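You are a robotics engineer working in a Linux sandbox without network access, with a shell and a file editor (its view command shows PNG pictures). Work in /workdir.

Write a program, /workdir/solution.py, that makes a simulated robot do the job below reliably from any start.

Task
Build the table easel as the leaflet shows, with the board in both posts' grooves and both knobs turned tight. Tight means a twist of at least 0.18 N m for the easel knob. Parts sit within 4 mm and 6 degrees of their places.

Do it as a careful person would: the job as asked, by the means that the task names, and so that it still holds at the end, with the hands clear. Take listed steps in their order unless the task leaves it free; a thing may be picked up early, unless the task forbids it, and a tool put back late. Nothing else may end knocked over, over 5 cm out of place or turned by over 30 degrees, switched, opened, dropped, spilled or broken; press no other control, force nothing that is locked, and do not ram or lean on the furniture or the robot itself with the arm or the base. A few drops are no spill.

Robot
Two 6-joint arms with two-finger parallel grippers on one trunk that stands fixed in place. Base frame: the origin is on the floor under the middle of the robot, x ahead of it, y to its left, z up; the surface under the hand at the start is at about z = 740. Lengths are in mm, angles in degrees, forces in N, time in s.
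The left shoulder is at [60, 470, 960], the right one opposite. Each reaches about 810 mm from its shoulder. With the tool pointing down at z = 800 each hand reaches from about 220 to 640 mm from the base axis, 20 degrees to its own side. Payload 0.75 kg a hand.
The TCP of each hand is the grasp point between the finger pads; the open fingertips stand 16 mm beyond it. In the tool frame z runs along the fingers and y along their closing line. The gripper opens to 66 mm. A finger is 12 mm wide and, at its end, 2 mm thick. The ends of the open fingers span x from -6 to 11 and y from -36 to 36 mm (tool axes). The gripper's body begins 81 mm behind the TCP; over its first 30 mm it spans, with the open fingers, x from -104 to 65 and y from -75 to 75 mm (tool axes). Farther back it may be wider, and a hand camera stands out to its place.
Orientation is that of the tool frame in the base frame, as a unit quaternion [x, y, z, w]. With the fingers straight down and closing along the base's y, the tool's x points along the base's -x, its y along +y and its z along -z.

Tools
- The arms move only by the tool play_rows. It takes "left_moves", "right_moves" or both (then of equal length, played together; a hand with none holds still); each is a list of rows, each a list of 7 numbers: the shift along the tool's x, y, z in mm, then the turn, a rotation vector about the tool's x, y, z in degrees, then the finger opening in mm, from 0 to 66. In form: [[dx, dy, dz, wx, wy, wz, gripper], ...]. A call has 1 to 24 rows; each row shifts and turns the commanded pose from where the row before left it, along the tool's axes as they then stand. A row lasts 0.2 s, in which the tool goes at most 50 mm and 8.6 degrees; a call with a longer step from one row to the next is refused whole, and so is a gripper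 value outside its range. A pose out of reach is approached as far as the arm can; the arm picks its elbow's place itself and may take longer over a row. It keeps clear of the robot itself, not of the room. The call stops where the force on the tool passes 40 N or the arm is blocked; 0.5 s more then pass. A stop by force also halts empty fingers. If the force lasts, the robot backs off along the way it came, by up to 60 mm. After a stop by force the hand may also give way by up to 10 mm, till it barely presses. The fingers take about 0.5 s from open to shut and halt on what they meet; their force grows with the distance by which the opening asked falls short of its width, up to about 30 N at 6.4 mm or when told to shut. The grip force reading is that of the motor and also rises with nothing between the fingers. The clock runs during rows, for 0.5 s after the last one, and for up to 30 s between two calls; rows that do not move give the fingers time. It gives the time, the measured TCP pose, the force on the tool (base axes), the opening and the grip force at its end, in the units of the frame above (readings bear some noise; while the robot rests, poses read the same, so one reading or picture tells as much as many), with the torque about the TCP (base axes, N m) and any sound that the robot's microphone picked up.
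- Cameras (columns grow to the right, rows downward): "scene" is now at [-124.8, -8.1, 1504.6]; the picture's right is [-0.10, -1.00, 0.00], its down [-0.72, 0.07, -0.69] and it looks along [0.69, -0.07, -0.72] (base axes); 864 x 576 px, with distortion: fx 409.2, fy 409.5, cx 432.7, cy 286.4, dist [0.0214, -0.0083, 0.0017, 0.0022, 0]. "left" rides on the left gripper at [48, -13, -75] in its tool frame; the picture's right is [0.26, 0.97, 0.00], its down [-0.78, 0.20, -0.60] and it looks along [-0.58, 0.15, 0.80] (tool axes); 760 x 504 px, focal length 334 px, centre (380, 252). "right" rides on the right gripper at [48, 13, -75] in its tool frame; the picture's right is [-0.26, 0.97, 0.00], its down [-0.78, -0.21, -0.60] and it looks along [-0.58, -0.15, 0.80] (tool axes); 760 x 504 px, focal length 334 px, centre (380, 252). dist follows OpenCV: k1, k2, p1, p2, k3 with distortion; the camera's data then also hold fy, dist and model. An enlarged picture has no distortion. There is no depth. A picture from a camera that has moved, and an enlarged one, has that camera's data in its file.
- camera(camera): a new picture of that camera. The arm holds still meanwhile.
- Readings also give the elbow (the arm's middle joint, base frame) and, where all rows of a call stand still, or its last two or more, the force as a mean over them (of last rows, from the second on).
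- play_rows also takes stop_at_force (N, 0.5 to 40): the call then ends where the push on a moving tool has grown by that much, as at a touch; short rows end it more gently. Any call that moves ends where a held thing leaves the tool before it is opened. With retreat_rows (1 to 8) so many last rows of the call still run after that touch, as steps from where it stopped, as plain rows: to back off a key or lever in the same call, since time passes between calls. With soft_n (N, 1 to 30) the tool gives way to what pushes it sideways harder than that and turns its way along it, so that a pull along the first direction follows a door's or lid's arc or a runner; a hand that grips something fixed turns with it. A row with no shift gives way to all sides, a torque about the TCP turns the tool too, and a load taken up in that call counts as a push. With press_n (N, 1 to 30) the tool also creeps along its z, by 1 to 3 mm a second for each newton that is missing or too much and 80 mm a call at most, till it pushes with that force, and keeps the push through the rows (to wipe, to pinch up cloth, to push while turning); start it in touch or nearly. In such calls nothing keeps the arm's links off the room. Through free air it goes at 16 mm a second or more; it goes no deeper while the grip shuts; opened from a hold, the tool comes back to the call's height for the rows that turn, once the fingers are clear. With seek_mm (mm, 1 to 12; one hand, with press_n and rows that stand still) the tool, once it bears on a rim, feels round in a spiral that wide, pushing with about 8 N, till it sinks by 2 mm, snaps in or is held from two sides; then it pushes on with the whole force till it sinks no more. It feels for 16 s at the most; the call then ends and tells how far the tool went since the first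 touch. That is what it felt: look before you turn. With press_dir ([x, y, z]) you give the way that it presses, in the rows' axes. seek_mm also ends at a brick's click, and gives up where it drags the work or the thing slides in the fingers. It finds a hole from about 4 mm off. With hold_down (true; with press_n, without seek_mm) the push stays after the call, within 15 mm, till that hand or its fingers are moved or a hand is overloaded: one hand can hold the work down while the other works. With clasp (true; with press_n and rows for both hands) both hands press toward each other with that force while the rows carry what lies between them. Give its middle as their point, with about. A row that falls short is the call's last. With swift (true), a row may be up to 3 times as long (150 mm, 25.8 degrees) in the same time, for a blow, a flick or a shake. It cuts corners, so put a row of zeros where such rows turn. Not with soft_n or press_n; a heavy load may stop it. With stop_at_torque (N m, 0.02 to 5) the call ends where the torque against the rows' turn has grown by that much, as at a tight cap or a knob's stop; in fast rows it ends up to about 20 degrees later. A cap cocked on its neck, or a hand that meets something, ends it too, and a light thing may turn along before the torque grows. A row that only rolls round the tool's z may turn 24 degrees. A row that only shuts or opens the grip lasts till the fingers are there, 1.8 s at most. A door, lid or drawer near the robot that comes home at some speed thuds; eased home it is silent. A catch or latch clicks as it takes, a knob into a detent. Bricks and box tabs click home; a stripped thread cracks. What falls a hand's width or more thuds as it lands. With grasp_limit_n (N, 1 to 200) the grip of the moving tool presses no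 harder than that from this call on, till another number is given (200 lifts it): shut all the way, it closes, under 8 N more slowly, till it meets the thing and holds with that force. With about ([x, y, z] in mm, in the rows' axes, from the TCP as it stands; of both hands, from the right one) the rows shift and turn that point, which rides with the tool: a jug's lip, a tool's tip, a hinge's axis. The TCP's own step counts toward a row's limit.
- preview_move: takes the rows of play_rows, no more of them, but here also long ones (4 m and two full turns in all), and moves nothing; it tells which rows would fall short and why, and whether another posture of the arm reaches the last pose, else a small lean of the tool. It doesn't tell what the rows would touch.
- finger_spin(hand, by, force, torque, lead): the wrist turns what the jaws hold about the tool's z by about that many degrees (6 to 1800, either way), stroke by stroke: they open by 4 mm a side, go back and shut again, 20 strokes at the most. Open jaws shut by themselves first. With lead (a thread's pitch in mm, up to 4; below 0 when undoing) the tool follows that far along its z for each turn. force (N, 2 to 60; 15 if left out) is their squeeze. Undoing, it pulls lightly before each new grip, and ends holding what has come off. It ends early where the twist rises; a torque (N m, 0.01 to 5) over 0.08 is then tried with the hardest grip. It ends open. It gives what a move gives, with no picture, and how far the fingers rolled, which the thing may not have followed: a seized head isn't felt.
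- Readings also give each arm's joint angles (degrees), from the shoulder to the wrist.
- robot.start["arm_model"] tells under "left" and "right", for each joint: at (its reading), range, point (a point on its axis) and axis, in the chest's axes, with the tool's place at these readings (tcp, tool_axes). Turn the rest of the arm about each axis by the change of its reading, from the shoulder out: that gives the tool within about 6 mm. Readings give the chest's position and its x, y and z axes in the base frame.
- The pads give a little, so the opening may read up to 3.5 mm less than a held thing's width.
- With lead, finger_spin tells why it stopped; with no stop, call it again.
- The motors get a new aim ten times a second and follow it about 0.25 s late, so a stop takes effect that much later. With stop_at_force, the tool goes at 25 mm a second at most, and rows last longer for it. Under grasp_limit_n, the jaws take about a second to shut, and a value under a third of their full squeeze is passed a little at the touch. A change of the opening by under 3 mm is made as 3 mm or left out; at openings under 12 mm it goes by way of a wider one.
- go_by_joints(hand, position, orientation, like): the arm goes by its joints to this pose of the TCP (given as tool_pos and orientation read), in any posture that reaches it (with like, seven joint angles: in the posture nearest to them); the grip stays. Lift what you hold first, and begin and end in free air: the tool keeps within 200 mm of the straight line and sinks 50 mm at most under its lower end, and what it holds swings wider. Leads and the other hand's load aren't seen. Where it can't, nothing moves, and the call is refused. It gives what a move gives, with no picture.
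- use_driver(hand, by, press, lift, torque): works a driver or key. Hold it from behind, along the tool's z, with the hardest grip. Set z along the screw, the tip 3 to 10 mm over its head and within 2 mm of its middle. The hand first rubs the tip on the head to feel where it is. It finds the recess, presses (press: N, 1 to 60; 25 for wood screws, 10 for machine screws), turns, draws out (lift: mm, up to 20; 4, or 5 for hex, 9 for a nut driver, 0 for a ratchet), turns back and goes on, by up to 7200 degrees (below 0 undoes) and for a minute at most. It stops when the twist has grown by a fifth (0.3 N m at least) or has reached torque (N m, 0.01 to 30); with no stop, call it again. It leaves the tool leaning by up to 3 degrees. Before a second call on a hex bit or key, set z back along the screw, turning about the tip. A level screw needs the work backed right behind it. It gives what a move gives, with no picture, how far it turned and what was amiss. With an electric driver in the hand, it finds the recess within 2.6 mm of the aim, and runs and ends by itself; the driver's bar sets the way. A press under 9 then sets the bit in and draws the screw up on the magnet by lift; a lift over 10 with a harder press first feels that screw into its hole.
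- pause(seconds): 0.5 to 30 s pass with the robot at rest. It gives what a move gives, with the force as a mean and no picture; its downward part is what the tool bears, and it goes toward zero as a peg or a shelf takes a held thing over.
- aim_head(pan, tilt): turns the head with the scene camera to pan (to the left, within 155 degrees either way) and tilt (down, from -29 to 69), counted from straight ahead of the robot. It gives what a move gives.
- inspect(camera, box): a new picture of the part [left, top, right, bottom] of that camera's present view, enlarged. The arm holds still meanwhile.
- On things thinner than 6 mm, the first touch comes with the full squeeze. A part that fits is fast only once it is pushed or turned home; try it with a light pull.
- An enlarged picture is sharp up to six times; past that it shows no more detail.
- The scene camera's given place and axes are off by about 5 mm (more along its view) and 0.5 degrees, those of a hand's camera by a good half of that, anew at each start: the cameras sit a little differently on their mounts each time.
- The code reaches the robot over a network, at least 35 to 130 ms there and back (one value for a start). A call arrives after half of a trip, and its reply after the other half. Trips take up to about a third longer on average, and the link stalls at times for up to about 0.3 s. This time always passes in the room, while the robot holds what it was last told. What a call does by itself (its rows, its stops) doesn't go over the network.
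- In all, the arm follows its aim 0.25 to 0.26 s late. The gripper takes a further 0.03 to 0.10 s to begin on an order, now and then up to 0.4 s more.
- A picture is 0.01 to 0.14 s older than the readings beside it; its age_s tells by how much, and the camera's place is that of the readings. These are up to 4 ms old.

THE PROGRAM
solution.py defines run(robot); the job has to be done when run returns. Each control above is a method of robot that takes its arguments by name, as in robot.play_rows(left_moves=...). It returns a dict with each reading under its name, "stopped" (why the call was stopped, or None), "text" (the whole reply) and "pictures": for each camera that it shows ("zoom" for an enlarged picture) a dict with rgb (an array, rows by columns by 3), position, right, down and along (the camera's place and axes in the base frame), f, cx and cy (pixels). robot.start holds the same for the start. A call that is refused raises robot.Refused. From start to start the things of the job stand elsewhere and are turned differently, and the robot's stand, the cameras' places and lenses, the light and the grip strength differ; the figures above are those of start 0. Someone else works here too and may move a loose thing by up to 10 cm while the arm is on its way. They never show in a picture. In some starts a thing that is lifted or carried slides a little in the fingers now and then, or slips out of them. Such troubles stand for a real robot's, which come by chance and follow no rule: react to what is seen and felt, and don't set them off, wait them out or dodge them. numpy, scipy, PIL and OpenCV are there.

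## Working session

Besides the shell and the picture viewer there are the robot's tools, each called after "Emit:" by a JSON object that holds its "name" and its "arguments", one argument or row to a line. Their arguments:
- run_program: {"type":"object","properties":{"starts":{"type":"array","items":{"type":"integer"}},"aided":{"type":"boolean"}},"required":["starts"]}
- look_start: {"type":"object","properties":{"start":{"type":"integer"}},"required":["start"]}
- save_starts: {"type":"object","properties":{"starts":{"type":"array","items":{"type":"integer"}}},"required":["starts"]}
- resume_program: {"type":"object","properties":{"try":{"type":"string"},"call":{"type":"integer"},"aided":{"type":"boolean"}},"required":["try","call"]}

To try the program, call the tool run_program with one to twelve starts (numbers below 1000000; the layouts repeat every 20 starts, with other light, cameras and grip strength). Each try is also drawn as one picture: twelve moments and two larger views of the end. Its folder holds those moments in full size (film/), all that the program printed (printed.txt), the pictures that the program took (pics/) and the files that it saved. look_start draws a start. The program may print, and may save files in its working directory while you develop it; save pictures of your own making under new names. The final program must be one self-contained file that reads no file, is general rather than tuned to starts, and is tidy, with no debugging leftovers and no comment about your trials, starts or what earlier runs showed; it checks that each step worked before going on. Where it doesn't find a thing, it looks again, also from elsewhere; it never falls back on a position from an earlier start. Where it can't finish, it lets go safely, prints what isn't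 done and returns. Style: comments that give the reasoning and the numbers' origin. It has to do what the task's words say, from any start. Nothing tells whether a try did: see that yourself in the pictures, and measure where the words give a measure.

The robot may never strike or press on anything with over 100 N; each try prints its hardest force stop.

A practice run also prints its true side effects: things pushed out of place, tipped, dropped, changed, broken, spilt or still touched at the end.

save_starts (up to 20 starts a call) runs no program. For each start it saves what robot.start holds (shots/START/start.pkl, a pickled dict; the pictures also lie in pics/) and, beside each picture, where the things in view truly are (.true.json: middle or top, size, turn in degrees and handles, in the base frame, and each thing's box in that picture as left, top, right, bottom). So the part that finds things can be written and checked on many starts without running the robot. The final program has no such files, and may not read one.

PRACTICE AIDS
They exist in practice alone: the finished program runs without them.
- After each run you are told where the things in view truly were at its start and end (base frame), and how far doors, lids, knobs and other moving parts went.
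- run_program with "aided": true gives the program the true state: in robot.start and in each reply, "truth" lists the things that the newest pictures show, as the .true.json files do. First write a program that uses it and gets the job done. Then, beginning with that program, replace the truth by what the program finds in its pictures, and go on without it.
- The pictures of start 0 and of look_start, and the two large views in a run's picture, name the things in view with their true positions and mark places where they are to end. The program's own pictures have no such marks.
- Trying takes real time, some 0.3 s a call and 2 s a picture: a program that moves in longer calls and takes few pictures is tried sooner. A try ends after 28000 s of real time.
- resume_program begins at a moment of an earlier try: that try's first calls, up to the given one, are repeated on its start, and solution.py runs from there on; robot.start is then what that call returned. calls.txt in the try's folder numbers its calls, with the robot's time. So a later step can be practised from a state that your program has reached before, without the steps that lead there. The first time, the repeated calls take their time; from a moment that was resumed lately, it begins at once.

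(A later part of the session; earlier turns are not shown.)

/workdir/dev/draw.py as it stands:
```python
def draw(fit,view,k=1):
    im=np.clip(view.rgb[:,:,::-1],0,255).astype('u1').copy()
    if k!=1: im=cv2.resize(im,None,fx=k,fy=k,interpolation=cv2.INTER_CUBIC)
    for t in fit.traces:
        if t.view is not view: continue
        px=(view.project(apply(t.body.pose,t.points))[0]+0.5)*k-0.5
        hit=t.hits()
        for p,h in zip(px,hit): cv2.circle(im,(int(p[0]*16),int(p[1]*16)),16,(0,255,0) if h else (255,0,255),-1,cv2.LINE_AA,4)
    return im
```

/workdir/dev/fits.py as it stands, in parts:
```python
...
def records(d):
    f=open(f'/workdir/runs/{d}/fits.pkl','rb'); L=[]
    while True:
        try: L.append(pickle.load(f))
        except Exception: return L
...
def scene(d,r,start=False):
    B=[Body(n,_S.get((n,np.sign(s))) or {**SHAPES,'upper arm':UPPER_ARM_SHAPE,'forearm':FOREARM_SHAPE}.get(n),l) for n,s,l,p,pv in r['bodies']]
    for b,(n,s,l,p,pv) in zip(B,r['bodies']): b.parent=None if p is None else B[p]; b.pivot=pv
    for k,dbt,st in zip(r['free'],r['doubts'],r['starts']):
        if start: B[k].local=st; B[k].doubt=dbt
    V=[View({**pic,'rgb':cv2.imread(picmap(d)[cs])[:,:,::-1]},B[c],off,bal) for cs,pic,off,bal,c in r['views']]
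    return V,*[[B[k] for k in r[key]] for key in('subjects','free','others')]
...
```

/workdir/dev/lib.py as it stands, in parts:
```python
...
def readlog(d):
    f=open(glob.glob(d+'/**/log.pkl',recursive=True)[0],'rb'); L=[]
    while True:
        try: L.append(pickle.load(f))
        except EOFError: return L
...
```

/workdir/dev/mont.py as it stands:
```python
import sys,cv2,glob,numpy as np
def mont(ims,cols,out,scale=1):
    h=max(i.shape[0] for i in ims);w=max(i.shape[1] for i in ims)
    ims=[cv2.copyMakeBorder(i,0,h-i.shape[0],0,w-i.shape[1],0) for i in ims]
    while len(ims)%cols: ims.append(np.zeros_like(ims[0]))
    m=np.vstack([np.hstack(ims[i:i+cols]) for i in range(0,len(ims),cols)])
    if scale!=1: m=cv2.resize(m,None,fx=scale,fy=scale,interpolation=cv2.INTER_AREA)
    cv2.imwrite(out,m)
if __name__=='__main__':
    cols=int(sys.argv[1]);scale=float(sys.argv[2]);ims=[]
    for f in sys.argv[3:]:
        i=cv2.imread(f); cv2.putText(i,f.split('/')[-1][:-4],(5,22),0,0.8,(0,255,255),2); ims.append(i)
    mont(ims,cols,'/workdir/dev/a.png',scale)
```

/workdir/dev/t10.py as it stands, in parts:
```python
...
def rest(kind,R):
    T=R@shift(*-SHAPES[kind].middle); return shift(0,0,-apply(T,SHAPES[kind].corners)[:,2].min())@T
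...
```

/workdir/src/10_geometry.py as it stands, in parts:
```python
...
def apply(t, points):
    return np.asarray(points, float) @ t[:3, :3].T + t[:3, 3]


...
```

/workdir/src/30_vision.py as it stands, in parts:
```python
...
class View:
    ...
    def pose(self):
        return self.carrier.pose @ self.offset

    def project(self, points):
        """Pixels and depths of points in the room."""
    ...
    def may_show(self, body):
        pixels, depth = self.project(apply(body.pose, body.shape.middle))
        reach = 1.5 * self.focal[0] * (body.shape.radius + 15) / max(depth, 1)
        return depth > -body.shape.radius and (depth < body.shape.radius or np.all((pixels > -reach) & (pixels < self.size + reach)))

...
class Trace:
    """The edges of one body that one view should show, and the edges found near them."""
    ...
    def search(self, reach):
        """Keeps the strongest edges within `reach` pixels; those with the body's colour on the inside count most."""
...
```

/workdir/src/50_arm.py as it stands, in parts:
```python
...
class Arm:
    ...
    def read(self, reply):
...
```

```bash
cd /workdir; grep  "dragged\|^\[[0-9]*\] base\|STOP" runs/014_start8/notes.txt | cut -c1-150 | head -40; grep  "dragged\|^\[[0-9]*\] base\|STOP" runs/014_start12/notes.txt | cut -c1-150 | tail -12; echo; grep -v "cand\|nudge\|  fit" runs/014_start12/notes.txt | cut -c1-170 | grep -B6 Traceback;  grep -v "cand\|  fit" runs/014_start1/notes.txt | cut -c1-150 | sed -n '/PLAN left post/,/Traceback/p'
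```

```text
[51]    dragged 1 1 [-9.  3. -8.  1.] [-1.4 -0.1 -1.5  0.4] [21. 22.] [14. -8. -4.] [ -4. -11.   4.]
[53]    dragged 2 12 [-11.   6.  -9.   0.] [-3.6 -1.  -4.6  1.6] [25. 24.] [13. -7. -2.] [ 9.  8. -2.]
[55]    dragged 3 19 [-10.   3.  -9.   4.] [-5.7 -1.7 -7.2  1.9] [27. 26.] [13. -5.  0.] [  1. -11.   6.]
[57]    dragged 3 24 [-9. -1. -8.  3.] [-7.7 -2.  -9.9  2.5] [27. 26.] [16. -4. -0.] [ 9. -5.  8.]
[59]    dragged 4 16 [-18.  -5. -20.   7.] [-6.9 -0.6 -8.8  1.6] [27. 26.] [ 9. -0.  4.] [  6. -13.   6.]
[61]    dragged 5 9 [-14.   1. -15.   4.] [-7.8 -0.3 -9.4  1.4] [27. 26.] [14. -4.  1.] [11.  2.  9.]
[63]    dragged 6 8 [-19.   3. -20.  -6.] [-6.5  1.5 -5.7 -0.6] [28. 26.] [11. -4.  2.] [13. 14. -1.]
[65]    dragged 7 15 [ -9.   4.  -8. -11.] [-5.8  3.5 -1.9 -3.1] [28. 27.] [10. -9.  1.] [ 8. 16. -0.]
[67]    dragged 7 26 [-2.  4.  0. -8.] [-5.6  5.   0.8 -5.8] [27. 29.] [ 4. -4. 11.] [ 5. 20. -2.]
[69]    dragged 7 22 [-1.  3.  5. -7.] [-5.   7.   2.6 -8. ] [26. 29.] [ 4. -6.  9.] [ 2. 20.  0.]
[71]    dragged 8 18 [ -7.   5.   7. -12.] [-4.7  8.2  3.  -8.8] [28. 29.] [  8. -12.   2.] [ 1. 15.  1.]
[73]    dragged 9 18 [ -7.   6.   7. -12.] [-5.9  8.9  3.4 -9.7] [29. 29.] [  9. -12.   4.] [-1. 17.  2.]
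[75]    dragged 10 19 [-11.   6.   5. -13.] [ -7.    8.8   4.4 -10.3] [29. 29.] [  9. -11.   3.] [-2. 17.  2.]
[77]    dragged 11 19 [-12.   4.   7. -13.] [ -8.3   8.1   4.9 -10.6] [29. 28.] [  9. -10.   3.] [-3. 15.  3.]
[79]    dragged 11 20 [-12.   1.  10. -14.] [-9.3  7.6  4.6 -9.9] [30. 28.] [11. -8.  6.] [-3. 15.  2.]
[81]    dragged 12 8 [-6. -1.  5. -7.] [-10.4   6.    5.2 -10.7] [29. 28.] [14. -6. 13.] [-6. 10. -1.]
[83]    dragged 13 16 [-1. -0.  1. -1.] [-11.5   3.4   5.9 -10.5] [29. 28.] [16. -2. 13.] [-7. 15.  9.]
[85]    dragged 13 29 [-4. -3.  2. -3.] [-11.8   2.4   6.3 -10.2] [29. 27.] [15.  0. 15.] [-8. 14. 10.]
[87]    dragged 13 25 [-3. -1.  1. -2.] [-11.9   1.2   6.7 -10. ] [29. 27.] [18. -1. 12.] [-10.  12.  12.]
[89]    dragged 13 23 [-4. -2.  2. -2.] [-12.    0.6   7.   -9.8] [29. 27.] [16.  2. 13.] [-11.   9.  13.]
[91]    dragged 14 19 [-4. -4.  3. -2.] [-12.   -0.1   7.4  -9.4] [29. 27.] [15.  7. 16.] [-10.   9.  13.]
[93]    dragged 14 29 [-2. -1.  1. -2.] [-11.9  -1.2   8.   -8.9] [29. 27.] [15.  8. 14.] [-15.   4.  14.]
[95]    dragged 14 28 [-2. -2.  2. -1.] [-11.9  -1.6   8.4  -8.5] [29. 27.] [15.  2.  8.] [-12.   7.   8.]
[97]    dragged 14 25 [-3. -2.  2. -2.] [-11.8  -2.    8.9  -8.1] [28. 27.] [16.  6. 14.] [-14.   7.  15.]
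[99]    dragged 14 23 [-0. -0.  0. -0.] [-11.8  -2.4   9.1  -7.8] [28. 27.] [19.  6. 15.] [-17.   2.  15.]
[101]    dragged 14 22 [ 0.  0.  0. -0.] [-11.7  -2.7   9.3  -7.6] [28. 27.] [18.  8. 16.] [-16.   3.  15.]
[103]    dragged 14 22 [-5. -4.  4. -2.] [-11.8  -2.4   9.3  -7.6] [28. 27.] [14.  8. 14.] [-14.   4.  15.]
[105]    dragged 15 16 [ -9. -10.   6.  -9.] [-11.9  -1.4   6.1  -6.9] [28. 27.] [ 9.  7. 11.] [-4. 12.  1.]
[107]    dragged 16 19 [-8. -6.  0. -8.] [-11.9  -1.4   1.6  -6.3] [28. 28.] [12.  9. 16.] [ 5. 14. -0.]
[109]    dragged 16 25 [-5. -4. -4. -5.] [-11.9  -1.7  -2.7  -6.1] [28. 30.] [14.  8. 19.] [ 8. 11.  2.]
[111]    dragged 16 22 [-4. -2. -7. -2.] [-11.9  -1.8  -6.1  -6.2] [28. 30.] [13.  7. 18.] [9. 9. 3.]
[113]    dragged 17 20 [ -5.  -4. -13.  -1.] [-11.8  -2.   -7.3  -7.2] [28. 29.] [ 5. 16. 18.] [10. 11.  3.]
[115]    dragged 17 29 [-7. -6. -9. -5.] [-11.9  -1.6  -9.7  -6.8] [28. 29.] [12. 10. 18.] [12.  9.  5.]
[117]    dragged 18 20 [ -9.  -7. -13.  -5.] [-11.9  -1.2 -10.2  -6.4] [28. 28.] [ 5. 15. 19.] [12.  6.  4.]
[119]    dragged 18 19 [ -8.  -5. -12.  -4.] [-12.   -0.9 -10.5  -5.8] [28. 27.] [12.  7. 21.] [13.  8.  2.]
[121]    dragged 18 9 [-1. -0. -2. -0.] [-12.   -0.6 -10.9  -5.1] [28. 26.] [12.  6. 19.] [ 6. -6. 16.]
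[123]    dragged 18 8 [-0.  0.  0.  0.] [-12.   -0.4 -11.1  -4.5] [28. 26.] [14.  6. 18.] [ 5. -9. 18.]
[125]    dragged 18 8 [-0.  0. -0. -0.] [-12.   -0.3 -11.4  -3.8] [28. 26.] [14.  5. 18.] [10. -2. 16.]
[127]    dragged 18 8 [-0. -0. -0.  0.] [-12.   -0.  -11.5  -3.3] [28. 26.] [ 7. 14. 16.] [ 7. -7. 15.]
[129]    dragged 18 8 [0. 0. 0. 0.] [-12.    0.1 -11.7  -2.8] [28. 26.] [13.  4. 17.] [11. -1. 15.]
[67]    dragged 6 12 [-11.  -4. -10.  -3.] [-11.5  -3.3  -7.9  -4.2] [25. 30.] [11.  7. 14.] [12.  9.  3.]
[69]    dragged 6 10 [-0. -0. -0.  0.] [-11.5  -3.3  -8.5  -4.6] [25. 30.] [14.  4. 14.] [ 6. -1. 14.]
[71]    dragged 6 10 [ 0. -0. -0.  0.] [-11.6  -3.2  -9.   -5. ] [25. 30.] [15.  4. 15.] [ 6. -2. 12.]
[73]    dragged 6 10 [-0. -0.  0. -0.] [-11.6  -3.1  -9.6  -5.2] [25. 30.] [15.  4. 14.] [10.  4. 14.]
[75]    dragged 6 10 [ 0. -0. -0. -0.] [-11.6  -3.1 -10.   -5.5] [25. 30.] [15.  4. 13.] [12.  4. 14.]
[77]    dragged 6 10 [-0.  0. -1.  0.] [-11.6  -3.1 -10.2  -5.7] [25. 30.] [13.  5. 14.] [ 7. -2. 10.]
[79]    dragged 6 10 [-0. -0. -0.  0.] [-11.6  -3.1 -10.4  -5.9] [25. 30.] [14.  3. 13.] [10.  3. 16.]
[81]    dragged 6 9 [-0.  0. -0. -0.] [-11.6  -3.1 -10.4  -6. ] [25. 30.] [14.  4. 14.] [ 6. -2. 10.]
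[83]    dragged 6 9 [-0. -0. -0.  0.] [-11.6  -3.  -10.4  -6. ] [25. 30.] [14.  5. 14.] [ 9. -1. 12.]
[85]    dragged 6 9 [-1. -0. -0. -0.] [-11.6  -3.1 -10.3  -6.1] [25. 30.] [ 9. 10. 12.] [ 7. -2. 14.]
[87]    dragged 6 8 [-0.  0. -0. -0.] [-11.6  -3.2 -10.3  -6.2] [25. 30.] [10.  9. 12.] [ 5. -2. 12.]
[91] base [408.95  21.5 ] -91.42183913219723 wanted [403.65  20.45] -89.99999999990898

[134] END fork [-0.03 -0.83 -0.28] [-0.6   0.51 -0.38]
[136] CHECKPOINT
[136] PLAN left fork -> left fork 9.3 left [ 0.01 -2.75 38.  ] [-22.  42.  80.  -7.  78. -20.] [-21.  45.  96.  89. -61. -42.]
[144] at grasp [0.01 0.92 0.41 0.06 0.07 0.23]
[145] closed 33.1 34
[148] lifted 33.1 [-0.31  0.11  0.24  0.34  1.3  -0.24]
[148] Traceback (most recent call last):
[212] PLAN left post -> left post 3.5 right [  0.   0. 130.] [  24.   44.   72.    3.   72. -152.] [  54.   40.   94.  -52.  -45. -140.]
[221]       nudge [ 0.    0.4  -0.37  0.    0.    0.  ] miss [-0.03 -0.24  0.12 -0.01  0.09 -0.01]
[221] at grasp [ 0.03 -0.6   1.59  0.02 -0.07 -0.12]
[222] closed 21.1 22
[225] lifted 21.1 [ 0.62  0.01  1.27 -0.05 -0.   -0.01]
[226] REFUSED go_by_joints it found no way there; nothing moved
[227] REFUSED go_by_joints it found no way there; nothing moved
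[232]    seen [-1.42  0.06 34.87] [0.12 0.72 2.46]
[235]    seen [ 1.06 -0.26 25.62] [-0.11  0.14 -0.15]
[236]       nudge [0.09 0.09 0.   0.   0.   0.  ] miss [-0.11  0.04 -0.08  0.01  0.   -0.07]
[237]       nudge [ 0.11  0.    0.   -0.23  0.    0.  ] miss [ 0.12 -0.01  0.04 -0.32  0.07 -0.06]
[238]       nudge [-0.09  0.    0.    0.51  0.    0.  ] miss [ 0.04 -0.03  0.05  0.23 -0.09  0.08]
[239]       nudge [-0.06  0.    0.    0.    0.    0.  ] miss [ 0.07  0.    0.04 -0.01 -0.03 -0.04]
[240]       nudge [-0.07  0.    0.    0.    0.    0.  ] miss [ 0.06 -0.02  0.02  0.09  0.04 -0.03]
[240]    settled [-0.44  0.24 24.79]
[241]       nudge [-0.04  1.14 -0.57  0.    0.    0.  ] miss [ 0.05 -0.43 -0.15 -0.26 -0.22  0.06]
[241]    pushed 0 [ 0.11  2.61 22.25]
[244]    seen [ 0.33 -3.15 26.39] [-1.09  0.35 -0.51]
[245]       nudge [ 0.    0.74 -0.6   0.   -0.72  0.  ] miss [ 0.01 -0.14 -0.02  0.25  0.18  0.16]
[246]       nudge [ 0.    0.    0.   -0.54  0.    0.  ] miss [ 0.04 -0.01  0.    0.16  0.11 -0.02]
[246]    settled [-0.07 -0.1  25.28]
[247]       nudge [ 0.    1.29  0.    1.01 -1.16 -1.71] miss [ 0.   -0.6   0.06  0.55 -0.2  -0.37]
[247]    pushed 1 [ 1.99  2.25 23.51]
[250]    seen [ 0.97 -2.52 26.39] [-0.98 -0.26  0.04]
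[251]       nudge [ 0.    0.66 -0.31  0.51 -0.83  0.  ] miss [-0.02  0.07  0.11 -0.21 -0.38  0.38]
[252]       nudge [ 0.    0.    0.    0.32  0.   -0.77] miss [ 0.01  0.02 -0.02  0.07  0.2  -0.12]
[253]       nudge [0.06 0.   0.   0.   0.   0.  ] miss [ 0.13 -0.05  0.05  0.18  0.07 -0.02]
[254]       nudge [-0.1  0.   0.   0.   0.   0. ] miss [-0.12  0.01 -0.08 -0.22  0.02 -0.01]
[255]       nudge [0.12 0.   0.   0.   0.   0.  ] miss [-0.08  0.04 -0.05  0.27 -0.1   0.04]
[256]       nudge [ 0.    0.    0.16  0.   -0.22  0.  ] miss [ 0.02 -0.1   0.14 -0.37  0.09 -0.07]
[256]    settled [-0.7  -0.82 23.57]
[257]       nudge [ 0.    1.14 -0.73  0.    0.    0.  ] miss [-0.03 -0.29 -0.36  0.02 -0.28  0.22]
[257]    pushed 2 [ 1.25  3.35 22.6 ]
[260]    seen [-1.18 -4.11 25.77] [-1.64  0.39 -0.23]
[261]       nudge [ 0.    0.98  0.    1.96 -2.21 -2.26] miss [ 0.   -0.06 -0.05  0.61  0.11 -0.15]
[262]       nudge [ 0.06  0.    0.   -0.9   0.    0.  ] miss [ 0.05  0.01  0.01  0.   -0.16 -0.03]
[263]       nudge [-0.09  0.07  0.    0.    0.    0.  ] miss [-0.07 -0.01 -0.02 -0.29  0.18  0.21]
[264]       nudge [0.09 0.   0.   0.49 0.   0.  ] miss [-0.11 -0.   -0.01 -0.16 -0.02 -0.02]
[265]       nudge [0.09 0.   0.   0.   0.   0.  ] miss [-0.08 -0.02  0.02  0.2   0.02 -0.04]
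[266]       nudge [0.1 0.  0.  0.  0.  0. ] miss [-0.06 -0.03  0.    0.   -0.09  0.01]
[266]    settled [ 0.68  0.41 25.31]
[267]       nudge [ 0.    1.16 -0.52  0.    0.    0.  ] miss [ 0.01 -0.43 -0.15  0.55 -0.45 -0.12]
[267]    pushed 3 [ 2.01  3.53 23.93]
[270]    seen [-0.79 -2.62 26.36] [-1.07 -0.01 -0.19]
[271]       nudge [ 0.    0.67 -0.59  0.   -0.51  0.  ] miss [-0.01 -0.08 -0.02 -0.25  0.2   0.4 ]
[272]       nudge [0.   0.   0.   0.35 0.   0.  ] miss [ 0.01 -0.03 -0.01  0.12  0.01  0.01]
[272]    settled [-0.71  0.16 25.53]
[273]       nudge [ 0.    1.32 -0.    0.8  -1.23 -1.67] miss [-0.   -0.55 -0.03  0.16 -0.19  0.29]
[273]    pushed 4 [-0.04  2.21 23.08]
[276]    seen [-0.3  -1.64 26.47] [-0.92  0.07 -0.17]
[277]       nudge [ 0.    0.46 -0.47  0.    0.    0.  ] miss [ 0.   -0.05  0.05 -0.17  0.27 -0.04]
[278]       nudge [-0.26  0.31  0.    0.   -1.23  0.  ] miss [ 0.07 -0.04  0.01 -0.07 -0.03  0.07]
[279]       nudge [-0.09  0.    0.    0.    0.    0.  ] miss [ 0.07 -0.02 -0.01  0.17  0.16 -0.12]
[279]    settled [ 0.97 -0.27 24.65]
[280]       nudge [ 0.    1.08 -0.51  0.    0.    0.  ] miss [ 0.02 -0.42 -0.23  0.33 -0.32 -0.03]
[280]    pushed 5 [ 2.3   2.84 23.66]
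[283]    seen [-0.97 -1.58 26.24] [-0.61  0.16 -0.04]
[284]       nudge [ 0.    0.71 -0.71  0.   -0.4   0.  ] miss [-0.    0.02  0.03 -0.45 -0.2   0.23]
[285]       nudge [-0.09  0.    0.    0.43  0.    0.  ] miss [ 0.04 -0.03  0.03  0.35  0.11 -0.18]
[285]    settled [ 0.28  1.11 24.94]
[286]       nudge [ 0.    1.15 -0.67 -0.54  0.    0.  ] miss [ 0.02 -0.51 -0.06  0.54 -0.22 -0.  ]
[286]    pushed 6 [ 1.24  3.82 23.52]
[289]    seen [-0.91 -3.27 25.81] [-1.31 -0.01 -0.03]
[290]       nudge [-0.31  0.82 -0.31  0.   -1.71  0.  ] miss [-0.02 -0.11 -0.06  0.09  0.24  0.03]
[291]       nudge [0.08 0.09 0.   0.   0.   0.  ] miss [-0.1   0.12 -0.   -0.05 -0.3   0.02]
[291]    settled [-0.48 -1.31 24.02]
[292]       nudge [ 0.    1.03 -0.51  0.    0.    0.  ] miss [ 0.01 -0.18 -0.33  0.14 -0.54  0.17]
[292]    pushed 7 [-0.03  2.16 22.26]
[295]    seen [-1.01 -2.04 26.48] [-0.76  0.02  0.14]
[296]       nudge [ 0.    0.74 -0.82  0.62  0.    0.  ] miss [-0.02 -0.05  0.11  0.36  0.18  0.02]
[297]       nudge [ 0.   -0.   -0.22 -0.79  0.    0.  ] miss [ 0.01  0.04  0.09  0.28 -0.08 -0.04]
[297]    settled [ 1.71  0.3  24.18]
[298]       nudge [ 0.    1.28  0.    0.89 -1.45 -1.47] miss [ 0.04 -0.42 -0.23  0.29 -0.34 -0.06]
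[298]    pushed 8 [ 3.22  3.84 23.67]
[298] Traceback (most recent call last):
```

```bash
cd /workdir; python3 dev/fits.py 014_start1 235 276; grep -v "cand\|  fit\|nudge" runs/014_start0/notes.txt | cut -c1-150 | sed -n '/PLAN left post/,/Traceback/p'
```

```text
235 base 0.93 board 0.94 post 0.70 finger 1.00 finger 0.93 roll 1.00
276 base 0.92 board 0.88 post 0.57 finger 0.91 finger 0.97 roll 0.65 fork 0.96
[243] PLAN left post -> left post 5.9 right [  0.   0. 160.] [  18.   36.   86.    2.   56. -156.] [  45.   34.  107.  -49.  -65. -146.]
[253] at grasp [ 2.95 -0.16  1.76  0.12 -0.52  0.08]
[254] closed 21.0 22
[257] lifted 21.0 [-3.46 -0.06  1.57  0.64 -0.49  0.09]
[258] REFUSED go_by_joints it found no way there; nothing moved
[259] REFUSED go_by_joints it found no way there; nothing moved
[264]    seen [-0.77 -0.28 33.15] [ 0.27  0.61 -0.23]
[267]    seen [-1.59 -0.99 25.62] [-0.27  0.08  0.02]
[273]    settled [-0.86 -0.48 24.3 ]
[274]    pushed 0 [ 1.4   4.51 21.8 ]
[277]    seen [-1.45 -2.53 26.69] [-1.49  0.42 -0.16]
[282]    settled [-0.54 -0.22 24.87]
[283]    pushed 1 [-0.05  0.12 16.33]
[285]    seen [-0.47 -0.32 16.3 ] [-0.38  0.25  0.34]
[286]    slid [-1.04  1.45  1.29]
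[287]    slid [-0.52  1.35  1.28]
[289]    seen [-0.31  0.12  1.45] [-0.05 -0.11  0.18]
[290]    slid [0.21 3.78 1.41]
[292]    seen [-0.42  0.16  1.36] [-0.38  0.29  0.09]
[293]    slid [0.66 4.23 1.33]
[295]    seen [-0.44  0.14  1.41] [-0.44  0.27  0.06]
[300] END post [ 0.02 -0.14  1.05] [-0.01  0.21 -0.14]
[303] CHECKPOINT
[303] PLAN right post -> socket 8.6 right [  0.   0. 100.] [12. 33. 94.  5. 62. 16.] [ 18.  27. 131. -75. -76.  27.]
[313] at grasp [-2.66 -0.35 -1.09 -0.02  0.29 -0.02]
[314] closed 21.0 22
[317] lifted 21.0 [-2.57 -0.16 -1.63  0.02 -0.04  0.24]
[318] REFUSED go_by_joints it found no way there; nothing moved
[323]    seen [-0.16 -3.11 33.02] [-0.7  -0.04 -0.08]
[326]    seen [-1.72 -0.35 26.42] [-0.35  0.06  0.19]
[331]    settled [-0.56 -0.26 24.61]
[332]    pushed 0 [ 0.57  1.01 17.92]
[334]    seen [-0.07 -0.08 18.09] [-0.59  0.67  0.51]
[335]    slid [0.51 1.59 1.06]
[336]    slid [0.68 1.78 1.05]
[338]    seen [-0.13  0.01  0.78] [-0.31  0.35  0.  ]
[343] END post [-0.05 -0.04  0.89] [0.11 0.23 0.27]
[346]    refind post 0.79 [ 1.45  4.06 -0.23  1.22 -0.45  0.54]
[346] CHECKPOINT
[346] PLAN right post -> right post 1.4 right [  0.   0. 115.] [ 42.  11. 105.  11.  55. -48.] [ 49.  20.  92.  -4.  74. 146.]
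[356] at grasp [ 0.38  1.08  1.02  0.26 -0.05  0.1 ]
[357] closed 21.0 22
[360] lifted 21.0 [ 1.6  -0.15  0.97 -0.09  0.22  0.99]
[364]    seen [-2.14  3.57 35.26] [ 0.62 -0.18  0.9 ]
[367]    seen [-0.74 -2.59 26.56] [-0.23  0.1  -0.1 ]
[370]    settled [ 0.13  0.54 24.62]
[371]    pushed 0 [-0.23  0.79 19.78]
[374]    seen [ 0.28  0.4  26.72] [0.06 0.07 0.37]
[380]    settled [-0.03 -0.04 24.85]
[381]    pushed 1 [-0.31  0.16 16.91]
[383]    seen [-0.16  0.02 17.28] [ 0.14 -0.07  0.45]
[384]    slid [ 0.1  -0.2   1.09]
[385]    slid [ 0.16 -0.02  1.09]
[387]    seen [-0.07 -0.01  1.15] [ 0.09 -0.05  0.  ]
[388]    slid [-0.09  0.    1.14]
[390]    seen [-0.14  0.06  1.14] [ 0.17 -0.1  -0.02]
[391]    slid [0.02 0.16 1.14]
[393]    seen [-0.07  0.1   1.27] [ 0.24 -0.25  0.04]
[398] END post [ 0.02 -0.06  1.09] [0.24 0.19 0.22]
[401] CHECKPOINT
[401] PLAN board -> board 7.4 left [ 0.  0. 67.] [-55.  36. 103.  55.  62. -43.] [ -56.   35.   37.  -18.   79. -148.]
[411] at grasp [ 0. -0.  0.  0. -0. -0.]
[412] closed 0.0 4
[412] Traceback (most recent call last):
```

View /workdir/dev/a.png

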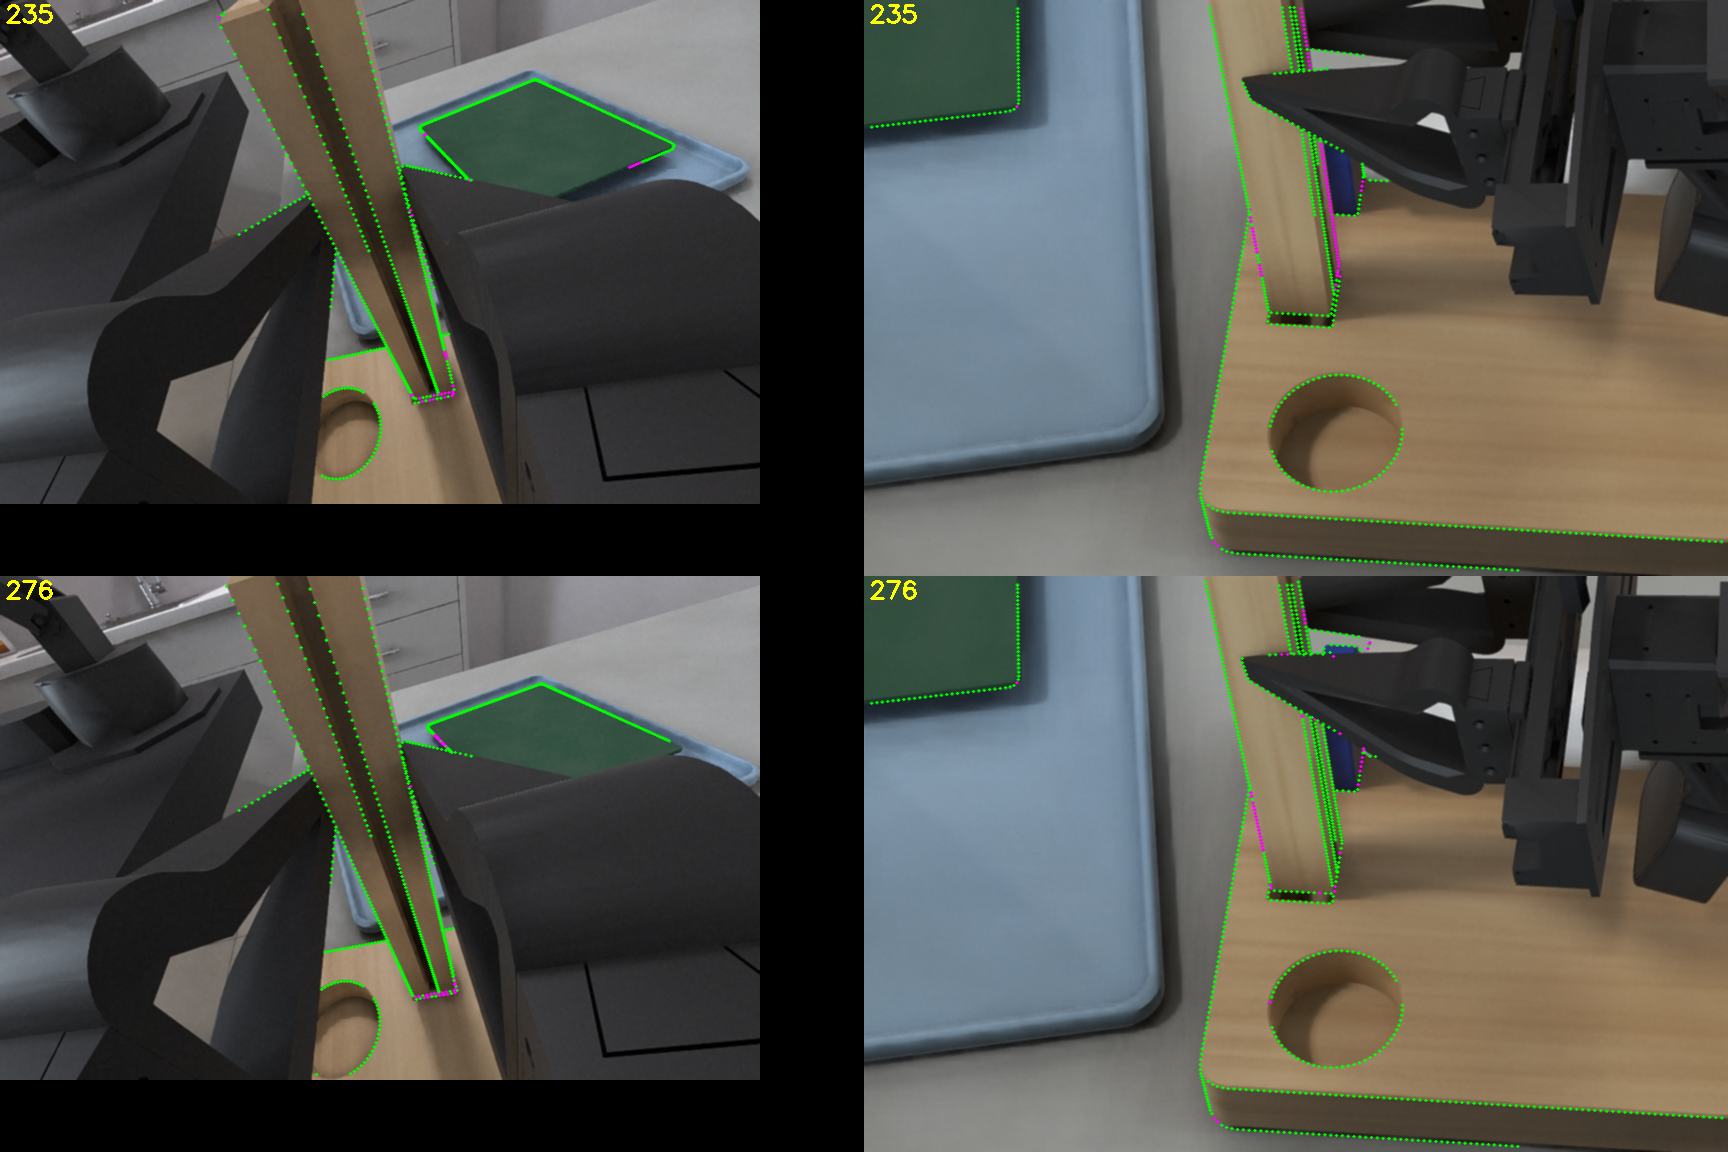

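```bash
cd /workdir; cat > dev/t18.py <<'E'
exec(open('/workdir/dev/fits.py').read().split("if __name__")[0])
import collections
res=collections.defaultdict(list)
for d in ('014_start0','014_start8','014_start1'):
    for r in records(d):
        if r['tag'] or len(r['views'])>2: continue
        V,*rest=scene(d,r); posts=[b for b in rest[0] if b.name=='post']
        for v in V:
            for b in posts:
                if not v.may_show(b): continue
                t=Trace(v,b,rest[2])
                if len(t)<20 or t.scale.mean()<1.5: continue
                t.search(8); k=t.strengths.argmax(1); off=t.offsets[np.arange(len(t)),k]; st=t.strengths.max(1)
                rate=((v.project(apply(b.pose,t.points+Z*0.5))[0]-t.pixels)*t.normal).sum(1)*2
                z=t.points[:,2]; up=b.pose[2,2]>0.9; state=('held' if b.parent and b.parent.name=='tool' else 'up' if up else 'lie')+' '+v.carrier.name
                for g,m in (('foot',z<1.2),('top',(abs(z-178)<0.3)),('stud',z>200.5)):
                    for c in (0,1):
                        mm=m&(abs(rate)>0.5*t.scale)&(st>0.25)&(t.contour==c)
                        if mm.sum()>2: res[state,g,'contour' if c else 'crease'].append(np.median(off[mm]/rate[mm]))
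for k in sorted(res): print(k,len(res[k]),np.percentile(res[k],[25,50,75]))
E
python3 dev/t18.py; cd runs/014_start1; python3 - <<'E'
import sys; sys.argv=['x']
exec(open('/workdir/dev/fits.py').read().split("if __name__")[0])
d='014_start1'; R=records(d); ims=[]
for n in (225,232,235):
    r=[r for r in R if r['n']==n][-1]; V,*rest=scene(d,r); b=[b for b in rest[0] if b.name=='post' and b.parent][0]
    v=V[1]; p=v.project(apply(b.pose,[0,0,0]))[0].astype(int); im=np.clip(v.rgb[:,:,::-1]*1.3,0,255).astype('u1')
    ims.append(cv2.resize(cv2.getRectSubPix(im,(130,130),tuple(map(float,p))),None,fx=4,fy=4,interpolation=cv2.INTER_CUBIC))
mont(ims,3,'/workdir/dev/a.png')
E
```

```text
('held camera', 'stud', 'contour') 16 [-1.4  -1.3  -1.18]
('held camera', 'top', 'contour') 38 [-0.14 -0.    0.19]
('held camera', 'top', 'crease') 22 [-0.12 -0.07 -0.01]
('held head', 'foot', 'contour') 35 [-2.77 -0.65 -0.07]
('held head', 'foot', 'crease') 5 [-0.79 -0.71  0.51]
('held head', 'top', 'contour') 4 [-1.86 -0.88  0.15]
('held head', 'top', 'crease') 18 [0.16 0.24 0.48]
('lie camera', 'foot', 'contour') 3 [-0.2  -0.12 -0.03]
('lie camera', 'stud', 'contour') 9 [-1.85 -1.76 -1.69]
('lie camera', 'top', 'contour') 20 [0.03 0.15 0.27]
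('lie camera', 'top', 'crease') 5 [0.02 0.03 0.09]
('lie head', 'foot', 'contour') 44 [-0.16  0.01  0.15]
('lie head', 'foot', 'crease') 71 [-0.57 -0.48 -0.34]
('lie head', 'stud', 'contour') 22 [-1.6  -1.32 -1.16]
('lie head', 'top', 'contour') 64 [0.17 0.33 0.49]
('up camera', 'stud', 'contour') 6 [-1.02 -0.97 -0.38]
('up camera', 'stud', 'crease') 4 [-0.54 -0.4  -0.38]
('up camera', 'top', 'contour') 10 [0.2  0.35 0.53]
('up camera', 'top', 'crease') 7 [-0.01  0.09  0.73]
('up head', 'stud', 'contour') 4 [-1.19 -1.03 -0.96]
('up head', 'stud', 'crease') 4 [-2.57 -2.44 -2.32]
('up head', 'top', 'contour') 6 [-0.17  0.06  0.15]
('up head', 'top', 'crease') 4 [-0.03  0.95  2.  ]
```

View /workdir/dev/a.png

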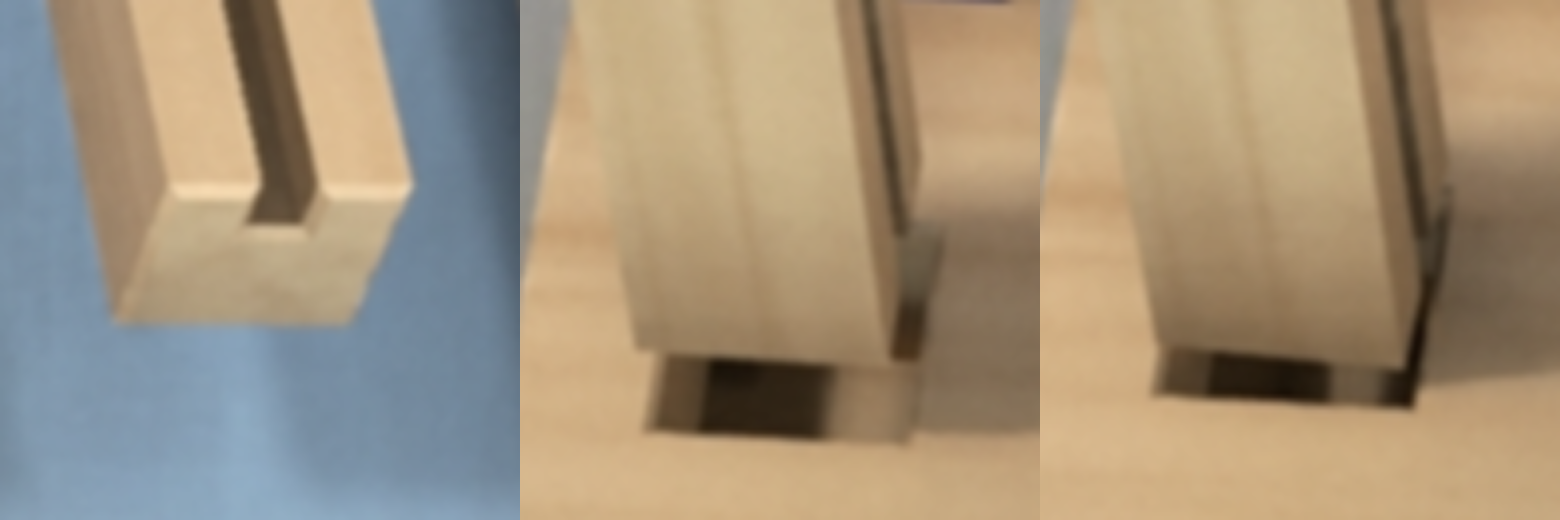

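```bash
cd /workdir; python3 dev/fits.py 014_start0 406 409; python3 - <<'E'
exec(open('/workdir/dev/lib.py').read())
L=readlog('/workdir/runs/014_start0')
for n,(name,k,r) in enumerate(L):
    if n>=402 and 'left_wrist_force' in r: print(n,name,len(k.get('left_moves',[])),r['left_tool_pos'],r['left_wrist_force'],r['left_grip_width'],r['stopped'])
E
ls runs/014_start0/pics | tail -12; ls runs/014_start0/film
```

```text
405 board 0.99 finger 1.00 finger 1.00 cup 1.00 cup 0.95
408 board 0.99 finger 0.51 finger 1.00 cup 1.00 cup 0.42
402 play_rows 3 [254.2, 518.4, 1048.7] [1.4, 0.3, 1.5] 29.9 None
403 go_by_joints 0 [410.7, 217.3, 804.4] [-4.0, 5.7, 3.4] 29.9 None
406 play_rows 15 [410.6, 217.4, 765.2] [-3.2, 4.5, -0.2] 29.9 None
409 play_rows 11 [429.9, 230.3, 765.8] [3.8, -4.1, -3.0] 29.9 None
410 play_rows 24 [479.3, 218.9, 859.1] [-5.7, 5.9, 1.6] 29.9 None
411 play_rows 5 [482.8, 216.2, 861.4] [4.7, -6.5, -2.3] 29.9 None
412 play_rows 3 [483.0, 216.4, 861.6] [4.9, -6.3, -2.3] 0.0 None
449_zoom.json
449_zoom.png
452_zoom.json
452_zoom.png
455_left.json
455_left.png
456_zoom.json
456_zoom.png
458_left.json
458_left.png
459_zoom.json
459_zoom.png
00_0s.png
01_19s.png
02_55s.png
03_81s.png
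04_106s.png
05_149s.png
06_189s.png
07_265s.png
08_328s.png
09_410s.png
10_584s.png
11_623s.png
```

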